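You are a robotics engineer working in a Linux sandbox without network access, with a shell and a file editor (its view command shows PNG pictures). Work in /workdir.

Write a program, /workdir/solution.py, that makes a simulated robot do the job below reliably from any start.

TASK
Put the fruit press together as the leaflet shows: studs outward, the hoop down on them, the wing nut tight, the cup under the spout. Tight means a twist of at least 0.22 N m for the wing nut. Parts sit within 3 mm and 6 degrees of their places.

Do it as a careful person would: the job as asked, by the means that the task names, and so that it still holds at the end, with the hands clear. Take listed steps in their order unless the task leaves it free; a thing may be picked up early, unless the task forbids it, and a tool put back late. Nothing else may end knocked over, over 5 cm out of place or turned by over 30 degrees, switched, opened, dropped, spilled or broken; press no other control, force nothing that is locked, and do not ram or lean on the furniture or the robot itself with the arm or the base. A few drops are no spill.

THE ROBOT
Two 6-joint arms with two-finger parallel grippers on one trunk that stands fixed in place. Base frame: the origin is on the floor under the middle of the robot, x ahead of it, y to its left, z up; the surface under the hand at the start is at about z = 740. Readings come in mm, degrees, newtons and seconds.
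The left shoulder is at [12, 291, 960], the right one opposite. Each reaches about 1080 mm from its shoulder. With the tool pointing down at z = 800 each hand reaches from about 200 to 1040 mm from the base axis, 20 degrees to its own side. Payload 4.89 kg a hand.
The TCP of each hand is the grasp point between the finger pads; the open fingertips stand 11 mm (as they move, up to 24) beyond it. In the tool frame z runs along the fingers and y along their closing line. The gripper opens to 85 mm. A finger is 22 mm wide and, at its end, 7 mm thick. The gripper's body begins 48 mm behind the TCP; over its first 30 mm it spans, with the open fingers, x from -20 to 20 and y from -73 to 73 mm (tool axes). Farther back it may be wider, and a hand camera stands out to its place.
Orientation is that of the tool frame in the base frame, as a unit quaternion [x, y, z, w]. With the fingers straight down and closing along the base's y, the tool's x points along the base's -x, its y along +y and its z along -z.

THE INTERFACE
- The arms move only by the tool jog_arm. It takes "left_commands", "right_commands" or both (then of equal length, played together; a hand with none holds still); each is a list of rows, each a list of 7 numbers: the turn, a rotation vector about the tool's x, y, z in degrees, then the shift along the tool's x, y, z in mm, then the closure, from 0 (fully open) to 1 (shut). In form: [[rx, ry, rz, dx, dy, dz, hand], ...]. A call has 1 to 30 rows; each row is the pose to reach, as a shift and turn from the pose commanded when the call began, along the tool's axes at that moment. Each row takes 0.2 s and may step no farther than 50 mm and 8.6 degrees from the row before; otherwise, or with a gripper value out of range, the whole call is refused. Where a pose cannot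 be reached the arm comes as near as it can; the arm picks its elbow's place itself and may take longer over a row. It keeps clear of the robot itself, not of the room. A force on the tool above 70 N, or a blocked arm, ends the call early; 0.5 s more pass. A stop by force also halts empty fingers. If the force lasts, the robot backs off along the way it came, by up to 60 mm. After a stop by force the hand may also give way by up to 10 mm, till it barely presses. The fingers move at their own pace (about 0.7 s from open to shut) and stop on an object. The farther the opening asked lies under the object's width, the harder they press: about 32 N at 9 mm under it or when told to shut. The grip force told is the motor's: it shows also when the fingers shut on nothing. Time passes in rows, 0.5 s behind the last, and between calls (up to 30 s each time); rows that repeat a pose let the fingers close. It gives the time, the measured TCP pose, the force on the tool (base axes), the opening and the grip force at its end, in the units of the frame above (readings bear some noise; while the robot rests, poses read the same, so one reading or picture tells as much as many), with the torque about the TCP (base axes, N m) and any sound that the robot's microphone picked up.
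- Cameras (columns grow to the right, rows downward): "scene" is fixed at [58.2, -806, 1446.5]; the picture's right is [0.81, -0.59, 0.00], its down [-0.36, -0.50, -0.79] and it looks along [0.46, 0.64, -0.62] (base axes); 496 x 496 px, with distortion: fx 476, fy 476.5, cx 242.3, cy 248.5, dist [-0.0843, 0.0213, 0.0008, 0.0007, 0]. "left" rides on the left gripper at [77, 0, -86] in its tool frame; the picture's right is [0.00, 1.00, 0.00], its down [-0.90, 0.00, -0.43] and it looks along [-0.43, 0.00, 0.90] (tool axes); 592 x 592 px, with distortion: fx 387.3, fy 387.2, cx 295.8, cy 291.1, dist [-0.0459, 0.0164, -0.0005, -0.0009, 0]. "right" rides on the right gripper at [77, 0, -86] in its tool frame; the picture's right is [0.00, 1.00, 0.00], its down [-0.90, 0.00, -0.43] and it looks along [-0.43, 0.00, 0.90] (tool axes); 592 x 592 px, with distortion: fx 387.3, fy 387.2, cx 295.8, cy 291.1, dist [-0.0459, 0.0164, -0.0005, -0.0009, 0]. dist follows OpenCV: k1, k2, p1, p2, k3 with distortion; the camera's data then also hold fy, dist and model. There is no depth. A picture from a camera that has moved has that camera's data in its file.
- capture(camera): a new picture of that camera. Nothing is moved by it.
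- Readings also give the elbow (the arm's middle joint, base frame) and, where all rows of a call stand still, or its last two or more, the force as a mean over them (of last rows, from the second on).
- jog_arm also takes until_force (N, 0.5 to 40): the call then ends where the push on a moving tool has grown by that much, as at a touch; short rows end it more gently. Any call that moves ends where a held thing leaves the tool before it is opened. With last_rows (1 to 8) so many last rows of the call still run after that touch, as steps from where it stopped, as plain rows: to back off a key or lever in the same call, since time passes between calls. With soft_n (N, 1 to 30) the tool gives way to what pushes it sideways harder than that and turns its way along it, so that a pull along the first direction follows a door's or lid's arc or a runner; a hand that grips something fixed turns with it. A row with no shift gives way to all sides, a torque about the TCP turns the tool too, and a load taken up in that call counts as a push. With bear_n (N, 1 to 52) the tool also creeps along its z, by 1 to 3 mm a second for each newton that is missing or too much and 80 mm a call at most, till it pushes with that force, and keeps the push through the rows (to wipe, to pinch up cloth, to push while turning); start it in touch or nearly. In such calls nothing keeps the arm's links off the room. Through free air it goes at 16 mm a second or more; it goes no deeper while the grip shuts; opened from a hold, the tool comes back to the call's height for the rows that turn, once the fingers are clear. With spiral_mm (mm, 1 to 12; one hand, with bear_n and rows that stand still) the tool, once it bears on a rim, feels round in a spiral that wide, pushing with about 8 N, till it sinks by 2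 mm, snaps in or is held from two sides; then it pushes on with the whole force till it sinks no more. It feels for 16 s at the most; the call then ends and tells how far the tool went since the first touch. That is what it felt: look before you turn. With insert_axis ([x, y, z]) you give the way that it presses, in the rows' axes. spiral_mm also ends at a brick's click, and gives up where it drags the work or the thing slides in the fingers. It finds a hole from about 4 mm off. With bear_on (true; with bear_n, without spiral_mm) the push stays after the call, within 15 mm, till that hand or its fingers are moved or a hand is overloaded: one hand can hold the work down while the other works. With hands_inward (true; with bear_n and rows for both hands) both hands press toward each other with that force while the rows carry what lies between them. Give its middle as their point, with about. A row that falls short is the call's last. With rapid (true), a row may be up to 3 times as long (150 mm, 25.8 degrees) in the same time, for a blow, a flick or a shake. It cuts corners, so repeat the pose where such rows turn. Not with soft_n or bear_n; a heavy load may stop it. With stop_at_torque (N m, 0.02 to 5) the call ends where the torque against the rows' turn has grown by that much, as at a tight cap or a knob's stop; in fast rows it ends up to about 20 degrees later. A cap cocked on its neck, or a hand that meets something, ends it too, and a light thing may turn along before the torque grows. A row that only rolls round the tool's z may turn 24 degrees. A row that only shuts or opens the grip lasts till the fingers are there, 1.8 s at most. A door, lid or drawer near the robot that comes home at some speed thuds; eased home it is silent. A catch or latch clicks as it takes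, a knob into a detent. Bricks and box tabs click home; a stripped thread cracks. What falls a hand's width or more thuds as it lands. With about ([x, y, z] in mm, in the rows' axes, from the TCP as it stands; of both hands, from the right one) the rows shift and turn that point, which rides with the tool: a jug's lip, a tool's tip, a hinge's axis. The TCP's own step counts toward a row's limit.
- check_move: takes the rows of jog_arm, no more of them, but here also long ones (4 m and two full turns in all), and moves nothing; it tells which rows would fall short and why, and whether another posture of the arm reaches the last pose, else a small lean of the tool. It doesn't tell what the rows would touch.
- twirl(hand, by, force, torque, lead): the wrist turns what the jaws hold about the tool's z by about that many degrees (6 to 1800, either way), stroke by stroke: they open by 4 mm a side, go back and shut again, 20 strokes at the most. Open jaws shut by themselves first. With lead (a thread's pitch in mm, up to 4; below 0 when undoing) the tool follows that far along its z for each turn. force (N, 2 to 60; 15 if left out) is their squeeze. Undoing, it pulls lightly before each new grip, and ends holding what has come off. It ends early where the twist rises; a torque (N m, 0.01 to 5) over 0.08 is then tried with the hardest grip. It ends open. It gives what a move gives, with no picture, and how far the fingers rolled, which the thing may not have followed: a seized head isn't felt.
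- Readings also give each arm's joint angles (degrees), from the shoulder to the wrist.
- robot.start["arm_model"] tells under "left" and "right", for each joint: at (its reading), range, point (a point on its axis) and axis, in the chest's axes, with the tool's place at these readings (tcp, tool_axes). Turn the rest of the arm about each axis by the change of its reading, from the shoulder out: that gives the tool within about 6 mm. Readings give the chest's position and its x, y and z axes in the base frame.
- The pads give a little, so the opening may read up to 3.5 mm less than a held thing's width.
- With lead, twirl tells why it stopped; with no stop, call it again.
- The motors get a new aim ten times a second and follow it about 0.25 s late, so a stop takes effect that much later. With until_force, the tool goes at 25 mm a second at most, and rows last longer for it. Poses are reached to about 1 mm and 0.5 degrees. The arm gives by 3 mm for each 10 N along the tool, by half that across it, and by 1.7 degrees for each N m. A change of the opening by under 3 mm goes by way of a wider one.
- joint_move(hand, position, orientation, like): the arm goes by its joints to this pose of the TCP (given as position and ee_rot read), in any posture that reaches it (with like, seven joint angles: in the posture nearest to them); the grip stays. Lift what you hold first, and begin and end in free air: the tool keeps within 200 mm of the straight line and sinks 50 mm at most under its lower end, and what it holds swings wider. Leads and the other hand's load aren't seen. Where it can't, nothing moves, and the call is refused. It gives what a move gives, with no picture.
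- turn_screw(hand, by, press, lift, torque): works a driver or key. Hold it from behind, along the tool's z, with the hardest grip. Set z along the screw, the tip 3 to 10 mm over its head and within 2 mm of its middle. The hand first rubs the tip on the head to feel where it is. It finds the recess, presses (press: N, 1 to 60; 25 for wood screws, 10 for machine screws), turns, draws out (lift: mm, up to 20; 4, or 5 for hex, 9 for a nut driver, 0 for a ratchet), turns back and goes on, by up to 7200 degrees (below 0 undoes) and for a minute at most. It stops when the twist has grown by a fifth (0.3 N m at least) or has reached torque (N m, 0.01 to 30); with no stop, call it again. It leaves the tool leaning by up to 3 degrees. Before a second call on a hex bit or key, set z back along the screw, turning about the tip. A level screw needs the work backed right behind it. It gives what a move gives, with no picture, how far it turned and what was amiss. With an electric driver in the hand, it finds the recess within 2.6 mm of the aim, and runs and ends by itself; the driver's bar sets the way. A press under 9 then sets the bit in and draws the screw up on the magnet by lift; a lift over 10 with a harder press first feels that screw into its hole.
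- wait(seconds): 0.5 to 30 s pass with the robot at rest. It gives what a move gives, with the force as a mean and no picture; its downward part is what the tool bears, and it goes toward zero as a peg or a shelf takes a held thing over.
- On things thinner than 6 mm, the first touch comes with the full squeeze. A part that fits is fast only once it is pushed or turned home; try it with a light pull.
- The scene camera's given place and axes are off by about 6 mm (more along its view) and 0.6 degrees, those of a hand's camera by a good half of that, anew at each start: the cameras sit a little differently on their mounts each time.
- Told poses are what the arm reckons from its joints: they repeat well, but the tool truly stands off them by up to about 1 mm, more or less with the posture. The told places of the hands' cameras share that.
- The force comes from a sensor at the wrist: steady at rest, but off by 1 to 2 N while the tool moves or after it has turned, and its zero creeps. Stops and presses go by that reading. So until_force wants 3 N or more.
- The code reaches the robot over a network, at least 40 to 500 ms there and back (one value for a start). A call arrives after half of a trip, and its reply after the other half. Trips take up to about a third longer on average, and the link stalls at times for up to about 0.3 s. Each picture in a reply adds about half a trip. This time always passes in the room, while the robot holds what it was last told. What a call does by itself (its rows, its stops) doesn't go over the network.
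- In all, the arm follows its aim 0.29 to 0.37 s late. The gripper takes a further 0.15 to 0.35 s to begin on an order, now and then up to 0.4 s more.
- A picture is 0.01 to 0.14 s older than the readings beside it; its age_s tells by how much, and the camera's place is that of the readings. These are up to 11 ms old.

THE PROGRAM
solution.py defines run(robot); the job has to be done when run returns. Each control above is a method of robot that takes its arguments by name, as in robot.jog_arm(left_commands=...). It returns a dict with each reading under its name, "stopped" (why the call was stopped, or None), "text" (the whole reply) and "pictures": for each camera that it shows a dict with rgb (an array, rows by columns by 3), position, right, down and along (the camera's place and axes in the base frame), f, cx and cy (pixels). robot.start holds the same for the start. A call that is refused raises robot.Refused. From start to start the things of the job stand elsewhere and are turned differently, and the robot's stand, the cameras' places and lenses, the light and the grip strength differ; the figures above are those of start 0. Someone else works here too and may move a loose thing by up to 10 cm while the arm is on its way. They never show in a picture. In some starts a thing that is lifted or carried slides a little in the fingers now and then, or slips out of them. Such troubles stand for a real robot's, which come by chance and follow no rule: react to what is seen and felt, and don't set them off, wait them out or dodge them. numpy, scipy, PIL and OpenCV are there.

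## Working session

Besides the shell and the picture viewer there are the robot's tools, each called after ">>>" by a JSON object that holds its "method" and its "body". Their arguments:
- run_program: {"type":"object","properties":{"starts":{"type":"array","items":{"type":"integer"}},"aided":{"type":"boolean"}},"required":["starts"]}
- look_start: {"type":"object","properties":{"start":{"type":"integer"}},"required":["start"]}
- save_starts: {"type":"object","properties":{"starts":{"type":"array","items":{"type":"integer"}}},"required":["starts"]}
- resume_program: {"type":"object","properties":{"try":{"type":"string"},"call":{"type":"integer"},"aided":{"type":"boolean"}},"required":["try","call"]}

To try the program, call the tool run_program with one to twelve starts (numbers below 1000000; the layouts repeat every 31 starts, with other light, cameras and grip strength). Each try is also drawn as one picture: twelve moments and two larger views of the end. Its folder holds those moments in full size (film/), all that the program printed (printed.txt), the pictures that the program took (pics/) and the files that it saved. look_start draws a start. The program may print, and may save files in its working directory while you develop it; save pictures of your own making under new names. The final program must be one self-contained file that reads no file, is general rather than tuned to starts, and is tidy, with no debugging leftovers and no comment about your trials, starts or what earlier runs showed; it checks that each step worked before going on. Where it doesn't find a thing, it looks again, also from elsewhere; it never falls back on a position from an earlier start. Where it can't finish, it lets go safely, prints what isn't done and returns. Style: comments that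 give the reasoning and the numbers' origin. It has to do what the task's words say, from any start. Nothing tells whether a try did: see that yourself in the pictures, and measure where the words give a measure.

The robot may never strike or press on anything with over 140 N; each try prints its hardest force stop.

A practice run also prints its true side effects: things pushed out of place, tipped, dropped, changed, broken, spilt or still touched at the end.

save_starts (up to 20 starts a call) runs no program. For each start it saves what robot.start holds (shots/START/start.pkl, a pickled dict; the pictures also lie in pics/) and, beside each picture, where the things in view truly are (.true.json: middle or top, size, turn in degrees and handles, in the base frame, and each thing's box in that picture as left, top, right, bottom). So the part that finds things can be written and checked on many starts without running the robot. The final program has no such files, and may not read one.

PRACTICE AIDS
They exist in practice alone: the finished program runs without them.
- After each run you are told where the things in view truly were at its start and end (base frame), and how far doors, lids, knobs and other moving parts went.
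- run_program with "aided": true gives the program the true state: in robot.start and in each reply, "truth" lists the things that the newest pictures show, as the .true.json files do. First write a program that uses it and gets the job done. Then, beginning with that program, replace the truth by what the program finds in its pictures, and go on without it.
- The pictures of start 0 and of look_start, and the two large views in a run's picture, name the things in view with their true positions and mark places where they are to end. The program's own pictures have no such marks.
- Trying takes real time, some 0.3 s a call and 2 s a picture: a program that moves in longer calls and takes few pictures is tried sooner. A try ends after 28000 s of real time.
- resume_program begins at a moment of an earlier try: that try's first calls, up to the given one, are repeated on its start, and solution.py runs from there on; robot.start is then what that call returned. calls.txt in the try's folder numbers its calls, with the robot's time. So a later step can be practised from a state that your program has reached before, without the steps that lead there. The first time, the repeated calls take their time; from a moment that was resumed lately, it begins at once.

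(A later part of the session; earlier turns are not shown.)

```bash
cd /workdir; cat src/a_geom.py src/b_parts.py
```

```text
import collections
import functools
import itertools

import cv2
import numpy as np
from scipy.optimize import least_squares
from scipy.spatial.transform import Rotation

# Lengths are in mm, angles in degrees; a pose is a 4 x 4 matrix in the base frame.
TABLE = 740.0  # height of the table, from the robot's description
X, Y, Z = np.eye(3)
HANDS = ("left", "right")


class Trouble(Exception):
    """A step did not work out; the caller looks again and retries."""


# --------------------------------------------------------------------------
# Poses
# --------------------------------------------------------------------------

def shift(x=0.0, y=0.0, z=0.0):
    pose = np.eye(4)
    pose[:3, 3] = x, y, z
    return pose


def turn(axis, degrees=1.0):
    """Rotation by the vector axis * degrees."""
    pose = np.eye(4)
    pose[:3, :3] = cv2.Rodrigues(np.radians(np.asarray(axis, float) * degrees))[0]
    return pose


def inverse(pose):
    out = np.eye(4)
    out[:3, :3] = pose[:3, :3].T
    out[:3, 3] = -pose[:3, :3].T @ pose[:3, 3]
    return out


def apply(pose, points):
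    return np.asarray(points) @ pose[:3, :3].T + pose[:3, 3]


def unit(v):
    return v / np.maximum(np.linalg.norm(v, axis=-1, keepdims=True), 1e-9)


def norm(v):
    return np.linalg.norm(v, axis=-1)


def wrap(degrees, period=360.0):
    return (degrees + period / 2) % period - period / 2


def heading(v):
    return np.degrees(np.arctan2(v[1], v[0]))


def angle(a, b):
    return np.degrees(np.arccos(np.clip(unit(a) @ unit(b), -1, 1)))


def rotvec(pose):
    return Rotation.from_matrix(pose[:3, :3]).as_rotvec(degrees=True)


def gap(a, b):
    """Distance and angle between two poses."""
    cosine = (np.trace(a[:3, :3].T @ b[:3, :3]) - 1) / 2
    return norm(a[:3, 3] - b[:3, 3]), np.degrees(np.arccos(np.clip(cosine, -1, 1)))


def swing(a, b):
    """The shortest rotation that takes direction a to direction b."""
    return turn(unit(np.cross(a, b)), angle(a, b))


def twist(step):
    """Small motion from six numbers: shift, then rotation vector."""
    return shift(*step[:3]) @ turn(step[3:])


def untwist(pose):
    return np.r_[pose[:3, 3], rotvec(pose)]


def upright(pose, height=TABLE):
    return shift(*pose[:2, 3], height) @ turn(Z, heading(pose[:, 0]))


def about(point, rotation):
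    return shift(*point) @ rotation @ shift(*-np.asarray(point))


# --------------------------------------------------------------------------
# Shapes
# --------------------------------------------------------------------------

def circle(radius, sides=32, start=0.0, end=360.0):
    whole = end - start == 360.0
    a = np.radians(np.linspace(start, end, sides + (not whole), endpoint=not whole))
    return radius * np.c_[np.cos(a), np.sin(a)]


def rectangle(x0, x1, y0, y1):
    return np.array([[x0, y0], [x1, y0], [x1, y1], [x0, y1]], float)


def spread(length, spacing):
    """Evenly spread fractions of a length, about `spacing` apart."""
    n = max(1, int(length / spacing + 0.77))
    return (np.arange(n)[:, None] + 0.5) / n


def scattered(points, count):
    """Indices of `count` points that lie far from each other."""
    chosen, distance = [0], norm(points - points[0])
    while len(chosen) < min(count, len(points)):
        chosen.append(distance.argmax())
        distance = np.minimum(distance, norm(points - points[chosen[-1]]))
    return np.array(chosen)


class Shape:
    """A rigid thing built of prisms, in three forms.

    Edge samples are matched to pictures, skin samples give its colour and
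    its clearance from other things, and convex solids tell what it hides
    and what would run into it.
    """

    def __init__(self, spacing=4.0):
        self.spacing = spacing
        self._edges, self._skin, self._solids = [], [], []

    def _edge(self, a, b, side_a, side_b, smooth=False):
        """Sample the edge between two faces; seen from outside, side_a is on its left."""
        for t in spread(norm(b - a), self.spacing):
            self._edges.append(np.r_[a + t * (b - a), unit(b - a), side_a, side_b, smooth])

    def prism(self, outline, z0, z1, frame=np.eye(4), top=None, edges=True, solid=True):
        """Extrude an anticlockwise outline; a clockwise one draws a hole."""
        top = outline if top is None else top
        low = apply(frame, np.c_[outline, np.full(len(outline), z0)])
        high = apply(frame, np.c_[top, np.full(len(top), z1)])
        low_next, high_next = np.roll(low, -1, 0), np.roll(high, -1, 0)
        up = frame[:3, 2]
        sides = unit(np.cross(low_next - low, high - low))
        for i, side in enumerate(sides):
            if edges:
                self._edge(high[i], high_next[i], up, side)
                self._edge(low[i], low_next[i], side, -up)
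                # The facets of a round wall show an edge only at its outline.
                self._edge(low[i], high[i], sides[i - 1], side, sides[i - 1] @ side > 0.85)
            if solid:
                for t in spread(norm(low_next[i] - low[i]), 2 * self.spacing):
                    a, b = low[i] + t * (low_next[i] - low[i]), high[i] + t * (high_next[i] - high[i])
                    self._skin += [np.r_[p, side] for p in a + spread(z1 - z0, 2 * self.spacing) * (b - a)]
        if solid:
            normals = np.vstack([sides, up, -up])
            offsets = np.sum(normals * np.vstack([low, high[0], low[0]]), 1)
            corners = np.vstack([low, high])
            centre = (corners.min(0) + corners.max(0)) / 2
            self._solids.append((np.c_[normals, -offsets], np.r_[centre, norm(corners - centre).max()], corners))
            for face, z, normal in ((top, z1, up), (outline, z0, -up)):
                corner, size = np.min(face, 0), np.ptp(face, axis=0)
                xs, ys = (corner[k] + size[k] * spread(size[k], 2 * self.spacing)[:, 0] for k in (0, 1))
                grid = apply(frame, [(x, y, z) for x in xs for y in ys])
                inside = np.all(grid @ sides.T < offsets[:-2] - 0.5, 1)
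                self._skin += [np.r_[p, normal] for p in grid[inside]]
        return self

    def box(self, x0, x1, y0, y1, z0, z1, frame=np.eye(4), **options):
        return self.prism(rectangle(x0, x1, y0, y1), z0, z1, frame, **options)

    def wall(self, outer, inner, z0, z1, frame=np.eye(4), flare=1.0):
        """A closed wall between two outlines with as many corners each."""
        self.prism(outer, z0, z1, frame, outer * flare, solid=False)
        self.prism(inner[::-1], z0, z1, frame, inner[::-1] * flare, solid=False)
        for i in range(len(outer)):
            piece = np.array([outer[i - 1], outer[i], inner[i], inner[i - 1]])
            self.prism(piece, z0, z1, frame, piece * flare, edges=False)
        return self

    def finish(self):
        self.planes = [planes for planes, _, _ in self._solids]
        self.balls = np.array([ball for _, ball, _ in self._solids])
        self.hulls = [corners for _, _, corners in self._solids]
        self.corners = np.vstack(self.hulls)
        self.centre, self.size = (self.corners.min(0) + self.corners.max(0)) / 2, np.ptp(self.corners, axis=0)
        self.radius = norm(self.corners - self.centre).max()
        edges = np.array(self._edges).reshape(-1, 13)
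        edges = edges[self.distance(edges[:, :3], 1.0) > -0.3]
        self.points, self.tangents = edges[:, 0:3], edges[:, 3:6]
        self.side_a, self.side_b, self.smooth = edges[:, 6:9], edges[:, 9:12], edges[:, 12] > 0
        self.ridge = np.zeros(len(edges), bool)  # edges whose top face is the brighter side
        skin = np.array(self._skin)
        skin = skin[self.distance(skin[:, :3] + 0.5 * skin[:, 3:], 1.0) > 0]
        self.skin, self.skin_normals = skin[:, :3], skin[:, 3:]
        cloud = np.vstack([self.corners, self.points[~self.smooth], self.skin])
        cloud = cloud[np.unique(np.round(cloud / self.spacing), axis=0, return_index=True)[1]]
        self.cloud = np.vstack([cloud, [hull.mean(0) for hull in self.hulls]])
        return self

    def distance(self, points, limit):
        """How far points are from the shape (never too much), up to `limit`."""
        if len(points) > 20000:  # in portions, to spare memory
            return np.concatenate([self.distance(portion, limit) for portion in np.array_split(points, len(points) // 10000)])
        out = np.full(len(points), float(limit))
        close = np.flatnonzero(np.all(abs(points - self.centre) < self.size / 2 + limit, 1))
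        if len(close):
            points = points[close]
            near = norm(points[:, None] - self.balls[:, :3]) < self.balls[:, 3] + limit
            for k in np.flatnonzero(near.any(0)):
                planes, which = self.planes[k], close[near[:, k]]
                outside = (points[near[:, k]] @ planes[:, :3].T + planes[:, 3]).max(1)
                out[which] = np.minimum(out[which], outside)
        return out

    def hides(self, eye, points, grow):
        """Which points the shape, grown by `grow`, hides from the eye."""
        hidden = np.zeros(len(points), bool)
        rays = points - eye
        to_balls = self.balls[:, :3] - eye
        miss = norm(to_balls) ** 2 - (unit(rays) @ to_balls.T) ** 2
        near = miss < (self.balls[:, 3] + 2 * abs(grow)) ** 2
        for k in np.flatnonzero(near.any(0)):
            which = np.flatnonzero(near[:, k] & ~hidden)
            planes = self.planes[k]
            rate = rays[which] @ planes[:, :3].T + 1e-9
            cross = -(planes[:, :3] @ eye + planes[:, 3] - grow) / rate
            enter = np.where(rate < 0, cross, 0).max(1)
            leave = np.where(rate > 0, cross, 1).min(1)
            hidden[which] = (enter > 0) & (enter < leave)
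        return hidden

    def facing(self, eye):
        """Edge samples that face the eye, and the side (+1 left, -1 right, 0 both) the shape is on."""
        look = unit(eye - self.points)
        a, b = np.sum(look * self.side_a, 1), np.sum(look * self.side_b, 1)
        outline = (a > 0) != (b > 0)
        # A crease beside a face seen edge-on merges with the outline next to it.
        crease = (np.minimum(a, b) > 0.12) & ~self.smooth
        return outline | crease, outline * np.sign(a)


class Body:
    """A shape at a pose."""

    def __init__(self, shape, pose, colour=None):
        self.shape, self.pose, self.colour = shape, pose, colour

    @property
    def centre(self):
        return apply(self.pose, self.shape.centre)

    @property
    def cloud(self):
        return apply(self.pose, self.shape.cloud)

    @property
    def bottom(self):
        return apply(self.pose, self.shape.corners)[:, 2].min()

    def distance(self, points, limit):
        return self.shape.distance(apply(inverse(self.pose), points), limit)

    def clearance(self, other, limit):
        """The gap between two bodies, up to `limit`; below zero, how deep they run into each other."""
        if norm(self.centre - other.centre) > self.shape.radius + other.shape.radius + limit:
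            return limit
        between = inverse(self.pose) @ other.pose
        return min(self.shape.distance(apply(between, other.shape.cloud), limit).min(),
                   other.shape.distance(apply(inverse(between), self.shape.cloud), limit).min())
# --------------------------------------------------------------------------
# The kit. Sizes were measured in close-up pictures. The press's frame has its
# origin on the table under the spindle and its x toward the spout; a part's
# frame has its origin under it and its z up as the part sits in the press.
# --------------------------------------------------------------------------

BASE_TOP, TRAY_FLOOR, SOCKET_TOP, SPINDLE_TOP = 16.0, 64.0, 82.0, 170.0
SOCKETS = [turn(Z, 36 * k) @ shift(0, 80, TRAY_FLOOR) for k in range(10)]
CUP_SEAT = shift(152.5, 0, BASE_TOP)
STUD = np.array([0, 8.0, 63.2])
SIDEWAYS = turn(Z, 90) @ turn(X, 90)  # extrudes a y-z profile along x


def press_shape():
    shape = Shape(5).box(-117.5, 189.5, -115.5, 115.5, 0, BASE_TOP - 0.7)
    shape.wall(circle(109.7, 48), circle(105.6, 48), 61, 76.2)
    shape.prism(circle(106, 24), 60, TRAY_FLOOR, edges=False)
    for socket in SOCKETS:
        shape.wall(rectangle(-19.5, 19.5, -8.5, 8.5), rectangle(-16.4, 16.4, -5.4, 5.4),
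                   0, SOCKET_TOP - TRAY_FLOOR, socket)
    shape.box(-65.4, 65.4, -6, 6, TRAY_FLOOR, 72).prism(circle(6, 16), 72, SPINDLE_TOP - 2.5)
    shape.wall(circle(30, 24), circle(26, 24), -0.3, 3.4, CUP_SEAT)
    shape.box(109, 135, 10, 13, 61, 73.6).box(109, 135, -13, -10, 61, 73.6)
    shape.box(109, 135, -10, 10, 60, TRAY_FLOOR, edges=False).finish()
    # The two edges of a thin wall are told apart by its lit top.
    height, radius = shape.points[:, 2], norm(shape.points[:, :2])
    shape.ridge = (shape.side_a[:, 2] > 0.9) & (height > 17) & (height < 100) & (abs(radius - 109.7) > 1)
    return shape


def rack_shape():
    shape = Shape(6).box(-124.5, 124.5, -45.5, 45.5, 0, 9.6)
    for y in (-35.3, -16, 16, 35.3):
        shape.box(-124.5, 124.5, y - 2.4, y + 2.4, 9.6, 25.6)
    return shape.finish()


def leaflet_shape():
    shape = Shape(10).box(0, 304, -212, 212, -3, 0, shift(z=2) @ turn(Y, -60))
    return shape.box(4, 188, -212, 212, 0, 2, edges=False).finish()


def board_shape():
    shape = Shape(3).prism(circle(68.8, 24, 5.8, 174.2), 0, 13.8)
    for x0, x1 in ((-51.8, -41.2), (-14.7, 14.7), (41.2, 51.8)):
        shape.box(x0, x1, 22.3, 37.4, 13.8, 27.7)
    return shape.finish()


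def notched_shape():
    half = [(54, 0), (54, 34), (41.2, 34), (41.2, 26), (14.8, 26), (14.8, 34)]
    profile = np.array(half + [(-y, z) for y, z in reversed(half)])
    shape = Shape(3).prism(profile, -12, 12, SIDEWAYS, solid=False)
    for y0, y1, top in ((-54, 54, 26), (-54, -41.2, 34), (-14.8, 14.8, 34), (41.2, 54, 34)):
        shape.box(-12, 12, y0, y1, 0, top, edges=False)
    return shape.finish()


def plain_shape():
    return Shape(3).box(-12, 12, -54, 54, 0, 34).finish()


def plate_shape():
    return Shape(3).wall(circle(40), circle(6.7), 0, 6).wall(circle(16, 24), circle(6.7, 24), 6, 18).finish()


def stave_shape():
    profile = np.array([(-4.9, 0), (4.9, 0), (4.9, 90), (0.9, 98), (-4.9, 98)])
    shape = Shape(2.5).prism(profile, -15.7, 15.7, SIDEWAYS)
    return shape.prism(circle(3, 12), -3.1, 3.2, shift(*STUD) @ turn(X, -90)).finish()


def hoop_shape():
    return Shape(5).wall(circle(90.6, 48), circle(87.6, 48), 0, 16.2).finish()


def nut_shape():
    shape = Shape(2).wall(circle(12.3, 24), circle(6.4, 24), 0, 20.6)
    wing = np.array([(11, 5.4), (28.7, 13), (28.7, 26), (26.5, 29), (21, 29), (11, 20.6)])
    for side in (0, 180):
        shape.prism(wing, -2.8, 2.8, turn(Z, side) @ turn(X, 90))
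    return shape.finish()


def cup_shape():
    shape = Shape(3).wall(circle(24.2), circle(23.1), 0.5, 34.7, flare=1.17).prism(circle(22.9), 0, 2.6)
    return shape.prism(circle(28.5), 32.8, 34.5, solid=False).finish()


def fingertip(width):
    """How far the tips stand beyond the TCP; the fingers swing out as they close."""
    return np.interp(width, (0, 21, 42, 59, 85), (24, 24.3, 22.3, 19.3, 11))


@functools.lru_cache(None)
def hand_shape(width, inner=None):
    """The hand in its tool frame; with `inner`, all it sweeps while closing to that width."""
    half, tip = width / 2, fingertip(width)
    near, far = (half, tip) if inner is None else (inner / 2, max(tip, fingertip(inner)))
    knuckle = np.array([(-6, -95), (76, -95), (max(66, half + 33), -35), (half + 31, tip - 44),
                        (half + 12, tip - 37), (half - 1, tip - 37)])
    shape = Shape(20)
    for side in (np.eye(4), turn(Z, 180)):
        shape.box(-11, 11, near, half + 7.5, tip - 38, far, side)
        shape.box(-11, 11, half, half + 12.5, tip - 38, tip - 6, side)
        shape.prism(knuckle, -19.5, 19.5, side @ SIDEWAYS)
    shape.box(-22, 22, -38, 38, -80, -48).prism(circle(39, 12), -100, -75).prism(circle(42, 12), -290, -100)
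    return shape.box(36, 98, -18, 18, -130, -80).box(-60, -36, -25, 25, -124, -81).finish()


class Kind:
    """What all things of one sort share.

    `fold` is their symmetry about z (0: round). `tumbles` are the attitudes of
    a fallen one, as sets of tilts of its z and spins about it, the likelier first.
    """

    def __init__(self, name, shape, colour, fold, count=1, tumbles=()):
        self.name, self.shape, self.colour, self.fold, self.count = name, shape, colour, fold, count
        self.tumbles = tumbles
        # A few samples are enough for searching.
        sharp = np.flatnonzero(~shape.smooth)
        self.edges = sharp[scattered(np.c_[shape.points / np.ptp(shape.points, axis=0) ** 0.7, abs(shape.tangents)][sharp], 60)]
        self.skin = (shape.skin - 2.5 * shape.skin_normals)[scattered(shape.skin, 24)]


PLANK = Shape(20).box(-15.7, 15.7, -4.9, 4.9, 0, 94).finish()  # a stave without its stud
STAVE_FLIPS = [np.eye(4)] + [about(49 * Z, turn(axis, 180)) for axis in (X, Y, Z)]
PRESS = Kind("press", press_shape(), None, 1)
RACK = Kind("rack", rack_shape(), "wood", 2)
LEAFLET = Kind("leaflet", leaflet_shape(), None, 1)
AROUND = range(0, 360, 45)
BOARD = Kind("half-round board", board_shape(), "wood", 1, 2,
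             [((0, 90, 160, 180, 200), (0,)), ((12, 25, 40, 60, 120, 140, 155, 168), AROUND)])
NOTCHED = Kind("notched block", notched_shape(), "wood", 2, 2,
               [((0, 90, 180), (0, 90)), ((12, 25, 40, 60, 120, 140, 155, 168), (0, 90)), ((90,), (30, 50, 65, 78, 102, 115, 130, 150))])
PLAIN = Kind("plain block", plain_shape(), "wood", 2, 2,
             [((0, 90), (0, 90)), ((12, 25, 40, 60), (0, 90)), ((90,), (30, 50, 65, 78))])
PLATE = Kind("pressure plate", plate_shape(), None, 0, 1, [((0, 180), (0,)), ((15, 30, 50, 70, 110, 130, 153), (0,))])
STAVE = Kind("stave", stave_shape(), "wood", 1, 10,
             [((90, 82, 74), (0, 30, 60, 90, -60, -30)), ((64, 53, 42, 31, 20, 10), (0, 45, 90, -45))])
HOOP = Kind("hoop", hoop_shape(), None, 0, 1, [((0, 6, 12), (0,)), ((20, 28, 36, 45, 55, 65), (0,))])
NUT = Kind("wing nut", nut_shape(), "wood", 2, 1, [((0, 90, 180), (0, 20, -20)), ((25, 50, 115), (0, 90))])
CUP = Kind("cup", cup_shape(), None, 0, 1, [((0, 84, 180), (0,)), ((20, 40, 60, 110, 160), (0,))])


class Thing(Body):
    """One thing on the table."""

    def __init__(self, kind, pose):
        super().__init__(kind.shape, pose, kind.colour)
        self.kind = kind
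        self.support = 0.0  # how well the pictures confirm the pose
        self.lead = 0.0  # and by how much better than its look-alikes
        self.seat = None  # its place in the press, once it is there
        self.studied = False  # whether it has been looked at closely

    @property
    def stands(self):
        """Whether it is upright on the table or in the rack."""
        return self.pose[2, 2] > 0.9995 and min(abs(self.pose[2, 3] - TABLE - level) for level in (0, 10)) < 1
```

```bash
cd /workdir; cat src/c_view.py
```

```text
# --------------------------------------------------------------------------
# Pictures, and fitting shapes to them
# --------------------------------------------------------------------------

FAR = 5000.0  # a depth beyond everything


def ramp(value, low, high):
    return np.clip((value - low) / (high - low), 0, 1)


def lookup(image, pixels):
    """The image's values at the nearest pixels; its border stands for all outside."""
    columns = np.clip(pixels[..., 0] + 0.5, 0, image.shape[1] - 1).astype(int)
    rows = np.clip(pixels[..., 1] + 0.5, 0, image.shape[0] - 1).astype(int)
    return image[rows, columns]


class Camera:
    """What is learned about one camera: how it truly sits, and its colour cast."""

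    play = (3, 3, 5, 0.3, 0.3, 0.3)  # how far it may sit off, from the robot's description

    def __init__(self):
        self.correction = np.eye(4)
        self.casts = []


class View:
    """One picture, freed of lens distortion, and the hand that hides a part of it."""

    play = (0.5, 0.5, 0.5, 0.06, 0.06, 0.06)  # how far the arm may stand off what it tells

    def __init__(self, picture, camera, hand=None):
        self.correction = np.eye(4)
        self.camera, self.hand = camera, [hand] if hand else []
        self.told = shift(*picture["position"])
        axes = np.array([picture[k] for k in ("right", "down", "along")], float).T
        self.told[:3, :3] = Rotation.from_matrix(axes).as_matrix()
        self.lens = np.array([[picture["f"], 0, picture["cx"]],
                              [0, picture.get("fy", picture["f"]), picture["cy"]], [0, 0, 1]])
        raw = np.asarray(picture["rgb"], np.float32)
        maps = cv2.initUndistortRectifyMap(self.lens, np.array(picture.get("dist", [0] * 5), float),
                                           None, self.lens, raw.shape[1::-1], cv2.CV_32FC1)
        flat = cv2.remap(raw, *maps, cv2.INTER_CUBIC, borderMode=cv2.BORDER_REPLICATE)
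        self.image = np.clip(cv2.GaussianBlur(flat, (0, 0), 0.7), 0, 255)
        self._likeness = {}
        # The table is grey and nearly all else is warmer, so the cooler pixels give the cast.
        logs = np.log(cv2.resize(self.image, (64, 64), interpolation=cv2.INTER_AREA).reshape(-1, 3) + 8)
        logs = logs[(logs.min(1) > np.log(70)) & (logs.max(1) < np.log(245))]
        logs = logs[abs(logs[:, 0] - logs[:, 2] - 0.1) < 0.25]
        if len(logs) > 200 or not camera.casts:
            camera.casts.append(np.percentile(np.vstack([logs[:, :1] - logs, [0, 0, 0]]), 35, axis=0))

    @property
    def pose(self):
        return self.told @ self.camera.correction @ self.correction

    @property
    def eye(self):
        return self.pose[:3, 3]

    @property
    def matrix(self):
        return self.lens @ inverse(self.pose)[:3]

    def project(self, points):
        """Pixels and depths of base-frame points."""
        rays = apply(self.matrix, points)
        return rays[..., :2] / np.maximum(rays[..., 2:], 1e-3), rays[..., 2]

    def likeness(self, colour):
        """For each pixel, from 0 to 1, whether it can be of that colour."""
        if colour not in self._likeness:
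            smooth = cv2.GaussianBlur(self.image, (0, 0), 0.8)
            logs = np.log(smooth + 8)
            _, red, warm = np.moveaxis(logs[..., :1] - logs - np.median(self.camera.casts, axis=0), 2, 0)
            if colour == "wood":  # brass too, and whatever glare has bleached
                like = ramp(warm, 0.14, 0.28) * ramp(red - 0.68 * warm, 0.1, 0)
                like = np.maximum(like, ramp(smooth[..., 1], 225, 245))
            elif colour == "red":
                like = ramp(red - 0.62 * warm, 0.08, 0.16)
            else:
                like = ramp(abs(warm), 0.2, 0.12) * ramp(smooth[..., 1], 25, 45)
            self._likeness[colour] = like.astype(np.float16)
        return self._likeness[colour]

    def grain(self):
        """Direction of the nearest edge at each pixel, as a vector at twice its angle."""
        logs = np.log(self.image + 25)
        dx, dy = (cv2.Sobel(logs, -1, i, 1 - i) / 8 for i in (1, 0))
        xx, yy, xy = (cv2.GaussianBlur((a * b).sum(2), (0, 0), 1.3) for a, b in ((dx, dx), (dy, dy), (dx, dy)))
        return np.float16(np.dstack([xx - yy, 2 * xy]) / (xx + yy + 0.03 ** 2)[..., None])

    def cover(self, bodies):
        """For each pixel, the depth beyond which the hand or the bodies hide everything."""
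        depth = np.full(self.image.shape[:2], FAR, np.float32)
        patches = [self.project(apply(body.pose, hull)) for body in self.hand + bodies for hull in body.shape.hulls]
        for pixels, depths in sorted(patches, key=lambda patch: -patch[1].max()):
            if depths.min() > 1:
                cv2.fillConvexPoly(depth, cv2.convexHull(np.round(pixels).astype(np.int32)), depths.max())
        depth[:2] = depth[-2:] = depth[:, :2] = depth[:, -2:] = 0
        return depth

    def shows(self, points, bodies=()):
        """Which points are in the picture, hidden neither by the hand nor by the bodies."""
        pixels, depths = self.project(points)
        free = (depths > 20) & np.all((pixels > 5) & (pixels < np.array(self.image.shape[1::-1]) - 6), 1)
        eye = self.eye
        rays = unit(points - eye)
        for body, margin in [(b, 1.0) for b in self.hand] + [(b, 0.5) for b in bodies]:
            to_body = body.centre - eye
            if free.any() and np.min(to_body @ to_body - (rays @ to_body) ** 2) < (body.shape.radius + 3) ** 2:
                back = inverse(body.pose)
                free[free] = ~body.shape.hides(apply(back, eye), apply(back, points[free]), margin)
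        return free


class Match:
    """A body's edges in one picture, each sample with the steps in colour found across it."""

    def __init__(self, view, body, others, reach):
        self.view, self.body = view, body
        shape = body.shape
        eye = apply(inverse(body.pose), view.eye)
        facing, inward = shape.facing(eye)
        which = np.flatnonzero(facing)
        which = which[view.shows(apply(body.pose, shape.points[which]), [b for b in others if b is not body])]
        self.which = which = which[~shape.hides(eye, shape.points[which], -0.15)]
        if len(which) == 0:
            return
        self.pixels = view.project(self.points())[0]
        along = view.project(apply(body.pose, shape.points[which] + shape.tangents[which]))[0] - self.pixels
        # An edge that points at the camera is short in the picture and counts less.
        self.lengths = np.minimum(norm(along) * shape.spacing / 2.5, 1)
        along = unit(along)
        self.across = along[:, ::-1] * [1, -1]
        steps = np.arange(-reach - 1, reach + 1.01, 0.5)
        line = self.pixels[:, None] + steps[:, None] * self.across[:, None]
        strips = [cv2.remap(view.image, (line + k * along[:, None]).astype(np.float32), None,
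                            cv2.INTER_CUBIC, borderMode=cv2.BORDER_REPLICATE) for k in (-1.5, 0, 1.5)]
        profile = sum(strips) / 3
        change = profile[:, 2:] - profile[:, :-2]
        slope = norm(change)
        before, here, after = slope[:, :-2], slope[:, 1:-1], slope[:, 2:]
        # A step that runs some other way changes along the edge as well.
        skew = norm(strips[2] - strips[0])[:, 2:-2] / 2
        contrast = np.maximum(here - skew, 0) / (norm(profile[:, 2:-2]) + 40)
        strength = ((here > before) & (here >= after)) * contrast ** 2 / (contrast ** 2 + 0.025 ** 2)
        strength *= ~shape.ridge[which, None] | (change[:, 1:-1].sum(2) > 0)
        if body.colour:
            inside = line[:, 2:-2] + 1.5 * (inward[which, None] * self.across)[:, None]
            strength *= 0.25 + 0.75 * lookup(view.likeness(body.colour), inside)
        offset = steps[2:-2] + np.clip(0.25 * (before - after) / np.minimum(before - 2 * here + after, -1e-6), -1, 1)
        self.profile = cv2.GaussianBlur(cv2.dilate(strength, np.ones((1, 3))), (7, 1), 1.2) * self.lengths[:, None]
        best = np.argsort(-strength, 1)[:, :5]
        self.offsets, self.strengths = np.take_along_axis(offset, best, 1), np.take_along_axis(strength, best, 1)

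    def points(self):
        return apply(self.body.pose, self.body.shape.points[self.which])

    def residuals(self, width):
        """Pixels from each sample to its likeliest step, and that step's weight."""
        moved = np.sum((self.view.project(self.points())[0] - self.pixels) * self.across, 1)
        left = self.offsets - moved[:, None]
        weights = self.strengths * np.exp(-0.5 * (left / width) ** 2)
        best = np.arange(len(left)), weights.argmax(1)
        return left[best], weights[best] * self.lengths

    def slopes(self, frame):
        """Pixels by which the samples move for a small twist of `frame`."""
        matrix, points = self.view.matrix, self.points()
        pixels, depths = self.view.project(points)
        pull = np.c_[self.across, -np.sum(self.across * pixels, 1)] / depths[:, None] @ matrix[:, :3] @ frame[:3, :3]
        return np.c_[pull, np.radians(np.cross(apply(inverse(frame), points), pull))]


def matches(body, views, others, reach):
    return [m for m in (Match(view, body, others, reach) for view in views) if len(m.which)]


# How far a pose may be off before it is fitted: shifts along, then turns about x, y and z.
STANDING = (8, 8, 0.02, 0.01, 0.01, 10)
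ROUND = (8, 8, 0.02, 0.01, 0.01, 0.01)
ANYHOW = (8, 8, 8, 10, 10, 10)
EDGE_NOISE = 1.5  # pixels; more than a sample's own, since neighbours err together
DICE = np.random.default_rng(0).normal(size=(600, 6)) * np.linspace(0, 1, 600)[:, None] ** 0.3


def hunt(found, frame, play, reach):
    """The small motion that puts most samples on steps, by trial: descent gets caught on parallel edges."""
    slopes = np.vstack([match.slopes(frame) for match in found])
    every = len(slopes) // 500 + 1
    slopes, profile = slopes[::every], np.vstack([match.profile for match in found])[::every]
    rows, middle = np.arange(len(slopes)), profile.shape[1] // 2
    best = np.zeros((6, 6))
    for pixels in (reach / 3, reach / 5, reach / 9, reach / 16):
        scatter = np.linalg.inv(slopes.T @ slopes / len(slopes) / pixels ** 2 + np.diag(1 / np.square(play)))
        steps = np.tile(best, (len(DICE) // 6, 1)) + DICE @ np.linalg.cholesky(scatter).T
        steps = np.vstack([best, steps])
        columns = np.clip(2 * steps @ slopes.T + middle + 0.5, 0, 2 * middle).astype(int)
        best = steps[np.argsort(norm(steps / play) ** 2 - profile[rows, columns].sum(1))[:6]]
    return best[0]


def fit(bodies, views, others, play, reaches, frame=None, adjust=()):
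    """Move the bodies, and the cameras and views in `adjust`, till the edges match the pictures.

    `play` is in the axes of `frame`, or of the base at each body's centre.
    `reaches` tell, round by round, within how many pixels edges are sought.
    """
    frames = [shift(*body.centre) if frame is None else frame for body in bodies]
    starts = [body.pose for body in bodies]
    stiffness = (EDGE_NOISE / np.ravel([play] * len(bodies) + [each.play for each in adjust])) ** 2
    state = np.array([np.zeros(6)] * len(bodies) + [untwist(each.correction) for each in adjust])

    def update():
        for body, axes, start, step in zip(bodies, frames, starts, state):
            body.pose = axes @ twist(step) @ inverse(axes) @ start
        for each, step in zip(adjust, state[len(bodies):]):
            each.correction = twist(step)

    for reach in reaches:
        found = [(i, m) for i, body in enumerate(bodies) for m in matches(body, views, others, reach)]
        if reach > 4 and len(state) == 1 and found:
            state += hunt([match for _, match in found], frames[0], play, reach)
            update()
            reach = 4
        for width in (reach / 2, reach / 3, reach / 4):
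            normal, right = np.diag(stiffness), -stiffness * state.ravel()
            for i, match in found:
                left, weight = match.residuals(width)
                owners = [len(bodies) + k for k, each in enumerate(adjust) if each in (match.view, match.view.camera)]
                slopes = np.hstack([match.slopes(frames[i])] + [-match.slopes(match.view.pose) for _ in owners])
                where = np.ravel([6 * k + np.arange(6) for k in [i] + owners])
                normal[np.ix_(where, where)] += slopes.T @ (slopes * weight[:, None])
                right[where] += slopes.T @ (weight * left)
            state += np.linalg.solve(normal, right).reshape(-1, 6)
            update()


def support(body, views, others):
    """The share of the body's visible edges that the pictures confirm."""
    found = matches(body, views, others, 3)
    return sum(m.residuals(1.2)[1].sum() for m in found) / (sum(m.lengths.sum() for m in found) + 5)


def stud_evidence(stave, view, others):
    """From -1 to 1: whether the picture shows a stud where this pose has it.

    The grain runs along a stave, so only the stud differs from what lies
    11 mm above and below it; and brass is yellower than the wood.
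    """
    spots = STUD + 1.7 * np.array(list(itertools.product((-1, 0, 1), repeat=3)))
    seen = view.shows(apply(stave.pose, spots), [b for b in others if b is not stave] + [Body(PLANK, stave.pose)])
    if seen.mean() < 0.45:
        return 0.0
    logs = np.log([lookup(view.image, view.project(apply(stave.pose, spots[seen] + k * Z))[0]) + 10
                   for k in (0, -11, 11)])
    warm = lookup(view.likeness("wood"), view.project(apply(stave.pose, spots[seen]))[0])
    contrast = np.mean(norm(logs[0] - logs[1:]).min(0) * warm)
    yellow = logs @ [-1, 2, -1]
    yellower = (yellow[0] - yellow[1:]).min(0).mean()
    return min(1, ramp(contrast, 0.12, 0.45) + ramp(yellower, 0, 0.05) + ramp(yellow[0].mean(), 0.15, 0.28) - 1)
```

```bash
cd /workdir; cat src/d_find.py
```

```text
# --------------------------------------------------------------------------
# Finding things: colour says where a thing can be, edge directions rank the
# poses there, and the best of these are fitted and must be well confirmed.
# --------------------------------------------------------------------------

GRID = 4.0  # mm; about three pixels from a viewing distance
SEEN = 0.4  # share of confirmed edges; a true pose has 0.5 to 0.8, chance under 0.3


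def yaws(kind, rest=np.eye(4)):
    """The rest turned about the vertical, in steps that move its ends by about 7 mm."""
    fold = kind.fold if abs(rest[2, 2]) > 0.999 else 1
    if fold == 0:
        return [rest]
    reach = norm(apply(rest, kind.shape.corners - kind.shape.centre)[:, :2]).max()
    count = int(np.ceil(2 * np.pi * reach / 7.5 / fold))
    return [turn(Z, 360 / fold * k / count) @ rest for k in range(count)]


def colour_share(views, covers, colour, low, cells, farthest=800):
    """For each cell of a grid, the share of the pictures that show the colour there."""
    nx, ny, nz = cells
    votes, voters = np.zeros((2, nz, nx, ny), np.float32)
    rows, columns = np.ogrid[:nx, :ny]
    for view, cover in zip(views, covers):
        both = np.dstack([cv2.dilate(np.float32(view.likeness(colour)), np.ones((5, 5))), cover])
        matrix = view.matrix
        for k in range(nz):
            warp = np.c_[GRID * matrix[:, 1], GRID * matrix[:, 0], apply(matrix, low + GRID * k * Z)]
            layer = cv2.warpPerspective(both, warp, (ny, nx), flags=cv2.INTER_NEAREST | cv2.WARP_INVERSE_MAP)
            depth = warp[2, 0] * columns + warp[2, 1] * rows + warp[2, 2]
            sees = (depth > 40) & (depth < np.minimum(layer[..., 1], farthest))
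            votes[k] += sees * layer[..., 0]
            voters[k] += sees
    return np.moveaxis(votes / (voters + 0.05), 0, 2)


def plan_view(views, colour, height, farthest):
    """The colour's share on a level plane over all that the arms reach, and that plane's corner."""
    low = np.array([0, -1100, height])
    cells = int(1400 / GRID), int(2200 / GRID), 1
    return colour_share(views, [view.cover([]) for view in views], colour, low, cells, farthest)[..., 0], low


def table_top(views):
    """The room over the table: its edges are where most rows and columns of the grey area end."""
    share, low = plan_view(views, "grey", TABLE, 900)
    bare = cv2.morphologyEx(np.uint8(share > 0.6), cv2.MORPH_OPEN, np.ones((3, 3)))
    labels = cv2.connectedComponents(bare)[1]
    sizes = np.bincount(labels.ravel(), bare.ravel())
    top = sizes[labels] >= 0.5 * sizes.max()
    edges = []
    for axis, area in enumerate((top, top.T)):
        area = area[:, area.any(0)]
        first, last = (np.convolve(np.bincount(a.argmax(0), minlength=3), (1, 2, 1), "same").argmax() for a in (area, area[::-1]))
        edges += [low[axis] + GRID * first, low[axis] + GRID * (len(area) - 1 - last)]
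    return Body(Shape(200).box(*edges, TABLE - 100, TABLE + 400).finish(), np.eye(4))


def best_poses(views, covers, kind, rotation, places, count=30):
    """The best poses among the places, by how well edges in the pictures run along the thing's."""
    shape = kind.shape
    points, tangents, side_a, side_b = (apply(rotation, v[kind.edges]).astype(np.float32) for v in
                                        (shape.points, shape.tangents, shape.side_a, shape.side_b))
    total, seen = np.zeros((2, len(places)))
    for view, cover in zip(views, covers):
        pixels, depths = view.project(places + points.mean(0))
        size = view.lens[0, 0] * shape.radius / 2 / np.maximum(depths, 1)
        inside = np.all(abs(pixels - view.lens[:2, 2]) < view.lens[:2, 2] + size[:, None], 1)
        live = np.flatnonzero(inside & (depths > 60) & (total + 5 > 0.3 * seen))
        if len(live) == 0:
            continue
        matrix = view.matrix.astype(np.float32)
        ahead = tangents @ matrix[:, :3].T
        for batch in np.array_split(live, len(live) // 2000 + 1):
            to_eye = (view.eye - places[batch]).astype(np.float32)
            rays = apply(matrix, places[batch].astype(np.float32))[:, None] + points @ matrix[:, :3].T
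            pixels = rays[..., :2] / np.maximum(rays[..., 2:], 1)
            behind = lookup(cover, pixels)
            visible = (rays[..., 2] < behind) & (
                (to_eye @ side_a.T > np.sum(points * side_a, 1)) | (to_eye @ side_b.T > np.sum(points * side_b, 1)))
            dx, dy = (ahead[:, k] - pixels[..., k] * ahead[:, 2] for k in (0, 1))
            grain = lookup(view.grain, pixels)
            along = (grain[..., 0] * (dy * dy - dx * dx) - 2 * grain[..., 1] * dx * dy) / (dx * dx + dy * dy + 1)
            # An edge against the bare table is rarely there by chance, so it counts more.
            total[batch] += np.sum(along * visible * np.where(behind < FAR, 1, 1.5), 1)
            seen[batch] += visible.sum(1)
    score = total / (seen + 40)
    best = []
    while len(best) < count and len(score) and score.max() > 0.12:
        place = places[score.argmax()]
        best.append((score.max(), shift(*place) @ rotation))
        score[norm(places - place) < 2.5 * GRID] = 0
    return best


class Search:
    """Looks for things within a box over the table, in a set of pictures."""

    def __init__(self, views, known, low, high, table):
        self.views, self.known, self.table = views, list(known), table
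        self.debug = DEBUG
        self.low = np.array(low, float)
        self.cells = np.ceil((np.array(high) - self.low) / GRID).astype(int) + 1
        self.covers = [view.cover(self.known) for view in views]
        self.wood = colour_share(self.views, self.covers, "wood", self.low, self.cells)
        self.tops = np.full(self.cells[:2], TABLE)  # how high the known things are around each place
        self.explain(self.known)

    def explain(self, bodies):
        """Known things take up their room, hide what is behind, and their edges speak for nothing else."""
        for cells in np.array_split(np.argwhere(self.wood > 0.3), 8):
            points = self.low + GRID * cells
            taken = self.table.distance(points, 50) > 25
            for body in bodies:
                taken |= body.distance(points, 1) < 0.1
            self.wood[tuple(cells[taken].T)] = 0
        for x, y, z in (point for body in bodies if body.kind is not LEAFLET for point in body.cloud):
            i, j = np.maximum(((x, y) - self.low[:2]) // GRID, -5).astype(int)
            patch = self.tops[max(0, i - 4):i + 5, max(0, j - 4):j + 5]
            np.maximum(patch, z, out=patch)
        for view, cover in zip(self.views, self.covers):
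            np.minimum(cover, view.cover(bodies), out=cover)
            for match in (m for body in bodies for m in matches(body, [view], self.known, 2)):
                step = 0.65 * match.body.shape.spacing * match.body.shape.tangents[match.which] @ match.body.pose[:3, :3].T
                ends = view.project(np.stack([match.points() - step, match.points() + step], 1))[0]
                cv2.polylines(cover, list(np.round(ends).astype(np.int32)), False, 0, 3)

    def confirmed(self, thing):
        """Whether two pictures or more show edges of the thing's own, and in all directions: rails alone won't do."""
        views = best_views(thing, self.views)
        # A notched block has nearly all edges of a plain one, but a plain one lacks a good quarter of a notched one's.
        if thing.kind is PLAIN and thing.stands and support(Thing(NOTCHED, thing.pose), views, self.known) > thing.support - 0.1:
            return False
        shown, due, witnesses = np.zeros((3, 3)), np.eye(3), 0
        for match in matches(thing, views, self.known, 3):
            own = lookup(self.covers[self.views.index(match.view)], match.pixels) > 0
            slopes, weights, lengths = match.slopes(np.eye(4))[:, :3], match.residuals(1.2)[1] * own, match.lengths * own
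            shown += slopes.T @ (slopes * weights[:, None])
            due += slopes.T @ (slopes * lengths[:, None])
            witnesses += weights.sum() > 0.3 * lengths.sum() + 5
        weakest = np.linalg.eigvals(np.linalg.solve(due, shown)).real.min()
        self.debug.append((thing, weakest, witnesses))
        return witnesses > 1 and (weakest > 0.3 or thing.kind in (LEAFLET, RACK))

    def places(self, kind, rotation, level):
        """Where the thing can be, turned that way and standing on that level."""
        height = level - apply(rotation, kind.shape.corners)[:, 2].min()
        skin = apply(rotation, kind.skin if kind.colour else [(0, 0, 0)])
        layer = max(0, int(round((height + skin[0, 2] - self.low[2]) / GRID)))
        possible = self.wood[:, :, layer:layer + 1] > (0.45 if kind.colour else -1)
        places = np.r_[self.low[:2] - skin[0, :2], height] + GRID * np.argwhere(possible)
        if level > TABLE + 10:  # something must be under it
            cells = np.clip((places + skin.mean(0) - self.low)[:, :2] // GRID, 0, self.cells[:2] - 1).astype(int)
            places = places[self.tops[tuple(cells.T)] > level - 5]
        if kind.colour is None:
            return places[self.table.distance(places, 50) < 0]
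        lack = np.zeros(len(places))
        for n, point in enumerate(skin if len(places) else ()):
            cell = np.clip(np.round((places + point - self.low) / GRID).astype(int), 0, self.cells - 1)
            lack += 1 - self.wood[tuple(cell.T)]
            keep = lack < 0.7 + 0.17 * n
            places, lack = places[keep], lack[keep]
        return places

    def find(self, kind, count, rotations, levels, play=STANDING):
        """Up to `count` well confirmed things that run into nothing."""
        ranked = [each for rotation in rotations for each in best_poses(
            self.views, self.covers, kind, rotation, np.vstack([self.places(kind, rotation, level) for level in levels]))]
        candidates = (Thing(kind, pose) for _, pose in sorted(ranked, key=lambda each: -each[0])[:3000])
        found, spots = [], []
        for _ in range(4):  # a few at a time, since the first few nearly always do
            tried = []
            for thing in candidates:
                if sum(norm(thing.centre - spot) < 20 for spot in spots) < 3 and self.free(thing, 5):
                    spots.append(thing.centre)
                    settle(thing, self.views, self.known, play, (7, 3))
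                    tried.append(thing)
                    if len(tried) >= 4 * (count - len(found)) + 5:
                        break
            for thing in sorted(tried, key=lambda each: -each.support):
                if thing.support > SEEN and self.free(thing, 3) and self.confirmed(thing):
                    found.append(thing)
                    self.known.append(thing)
                    self.explain([thing])
                if len(found) == count:
                    return found
        return found

    def free(self, thing, slack):
        """Whether the thing can be there: borne by something, and within nothing but a thin rail of the rack."""
        if thing.bottom < TABLE - slack or self.table.distance(thing.centre[None], 50)[0] > 20:
            return False
        if any(thing.clearance(other, 0) < -slack - 3 * (other.kind is RACK) or norm(thing.centre - other.centre) < 8
               for other in self.known):
            return False
        return thing.bottom < TABLE + 2 * slack or any(o.distance(thing.cloud, 9).min() < 2 * slack for o in self.known)

    def standing(self, kind, count):
        return self.find(kind, count, yaws(kind), (TABLE, TABLE + 10) if kind is STAVE else (TABLE,))

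    def fallen(self, kind, count, levels):
        """Things in any other attitude: lying flat, and failing that, propped on something."""
        found = []
        for tilts, spins in kind.tumbles:
            if len(found) < count:
                rests = [turn(X, tilt) @ turn(Z, spin) for tilt in tilts for spin in spins]
                rotations = [rotation for rest in rests for rotation in yaws(kind, rest)]
                found += self.find(kind, count - len(found), rotations, levels, ANYHOW)
        return found


def best_views(body, views, count=5):
    """The pictures that show most of the body, and from closest."""
    points = body.cloud[::len(body.shape.cloud) // 20]
    worth = [view.shows(points).mean() / norm(view.eye - body.centre) for view in views]
    return [views[i] for i in np.argsort(worth)[::-1][:count] if worth[i] > 0.3 * max(worth)]


def settle(thing, views, others, play, reaches, frame=None):
    """Fit the thing to the pictures; of a stave, try all four ways round."""
    views = best_views(thing, views)
    fit([thing], views, others, play, reaches, frame)
    thing.support = support(thing, views, others)
    if thing.kind in (PLAIN, HOOP) and thing.pose[2, 2] < 0:  # these are the same either way up
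        thing.pose = thing.pose @ about(thing.shape.centre, turn(Y, 180))
    if thing.kind is STAVE and thing.support > 0.25:
        first, results = thing.pose, []
        for k, flip in enumerate(STAVE_FLIPS):
            thing.pose = first @ flip
            if k:
                fit([thing], views, others, play, (5, 3), frame)
            share = support(thing, views, others)
            # Earlier evidence speaks for the way it was; and a stud cannot be in the table.
            merit = (10 * share + sum(stud_evidence(thing, view, others) for view in views)
                     + (k == 0) * min(thing.lead, 3) - 0.5 * max(0, TABLE - 1.5 - thing.bottom))
            results.append((merit, share, thing.pose))
        results.sort(key=lambda each: -each[0])
        _, thing.support, thing.pose = results[0]
        thing.lead = results[0][0] - results[1][0]


def red_disc(views):
    """Where the pictures show most of a red disc as big as the tray, and how much of it."""
    red, low = plan_view(views, "red", TABLE + TRAY_FLOOR + 6, 3000)
    disc = cv2.getStructuringElement(cv2.MORPH_ELLIPSE, (int(220 / GRID),) * 2).astype(np.float32)
    share = cv2.filter2D(red, -1, disc / disc.sum(), borderType=cv2.BORDER_CONSTANT)
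    best = np.argwhere(share >= share.max() - 0.02).mean(0)
    return low + GRID * np.r_[best, 0], share.max()


def press_poses(views, near, reach):
    """The likeliest poses of the press within reach of a point."""
    covers = [view.cover([]) for view in views]
    steps = np.arange(-reach, reach + 1, GRID)
    places = np.array([(near[0] + x, near[1] + y, TABLE) for x in steps for y in steps])
    ranked = [each for rotation in yaws(PRESS) for each in best_poses(views, covers, PRESS, rotation, places, 2)]
    return [pose for _, pose in sorted(ranked, key=lambda each: -each[0])[:5]]


def press_in(view, near):
    """The press as one picture shows it, or None."""
    tried = [Thing(PRESS, pose) for pose in press_poses([view], near, 32)]
    for press in tried:
        settle(press, [view], [], (8, 8, 8, 0.6, 0.6, 10), (10, 6, 3))
    return max((press for press in tried if press.support > SEEN), key=lambda press: press.support, default=None)


def calibrate(sightings):
    """One pose of the press, and the cameras' mounts, that explain how each picture shows it.

    A mount's error turns with the hand and the press does not, so pictures
    from several sides tell them apart.
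    """
    views = [view for view, _ in sightings]
    adjust = with_cameras(views)
    plays = np.ravel([STANDING] + [each.play for each in adjust])
    points = PRESS.shape.points[PRESS.edges]
    seen = np.array([view.project(apply(press.pose, points))[0] for view, press in sightings])
    start = upright(sightings[0][1].pose)
    press = Thing(PRESS, start)

    def misfit(steps):
        press.pose = start @ twist(steps[:6])
        for each, step in zip(adjust, steps[6:].reshape(-1, 6)):
            each.correction = twist(step)
        errors = [view.project(apply(press.pose, points))[0] for view in views] - seen
        return np.r_[errors.ravel() / EDGE_NOISE, steps / plays]

    misfit(least_squares(misfit, 0 * plays, x_scale=plays).x)
    fit([press], views, [], STANDING, (4, 3), adjust=adjust)
    return press


def with_cameras(views):
    return list({view.camera: None for view in views}) + views
```

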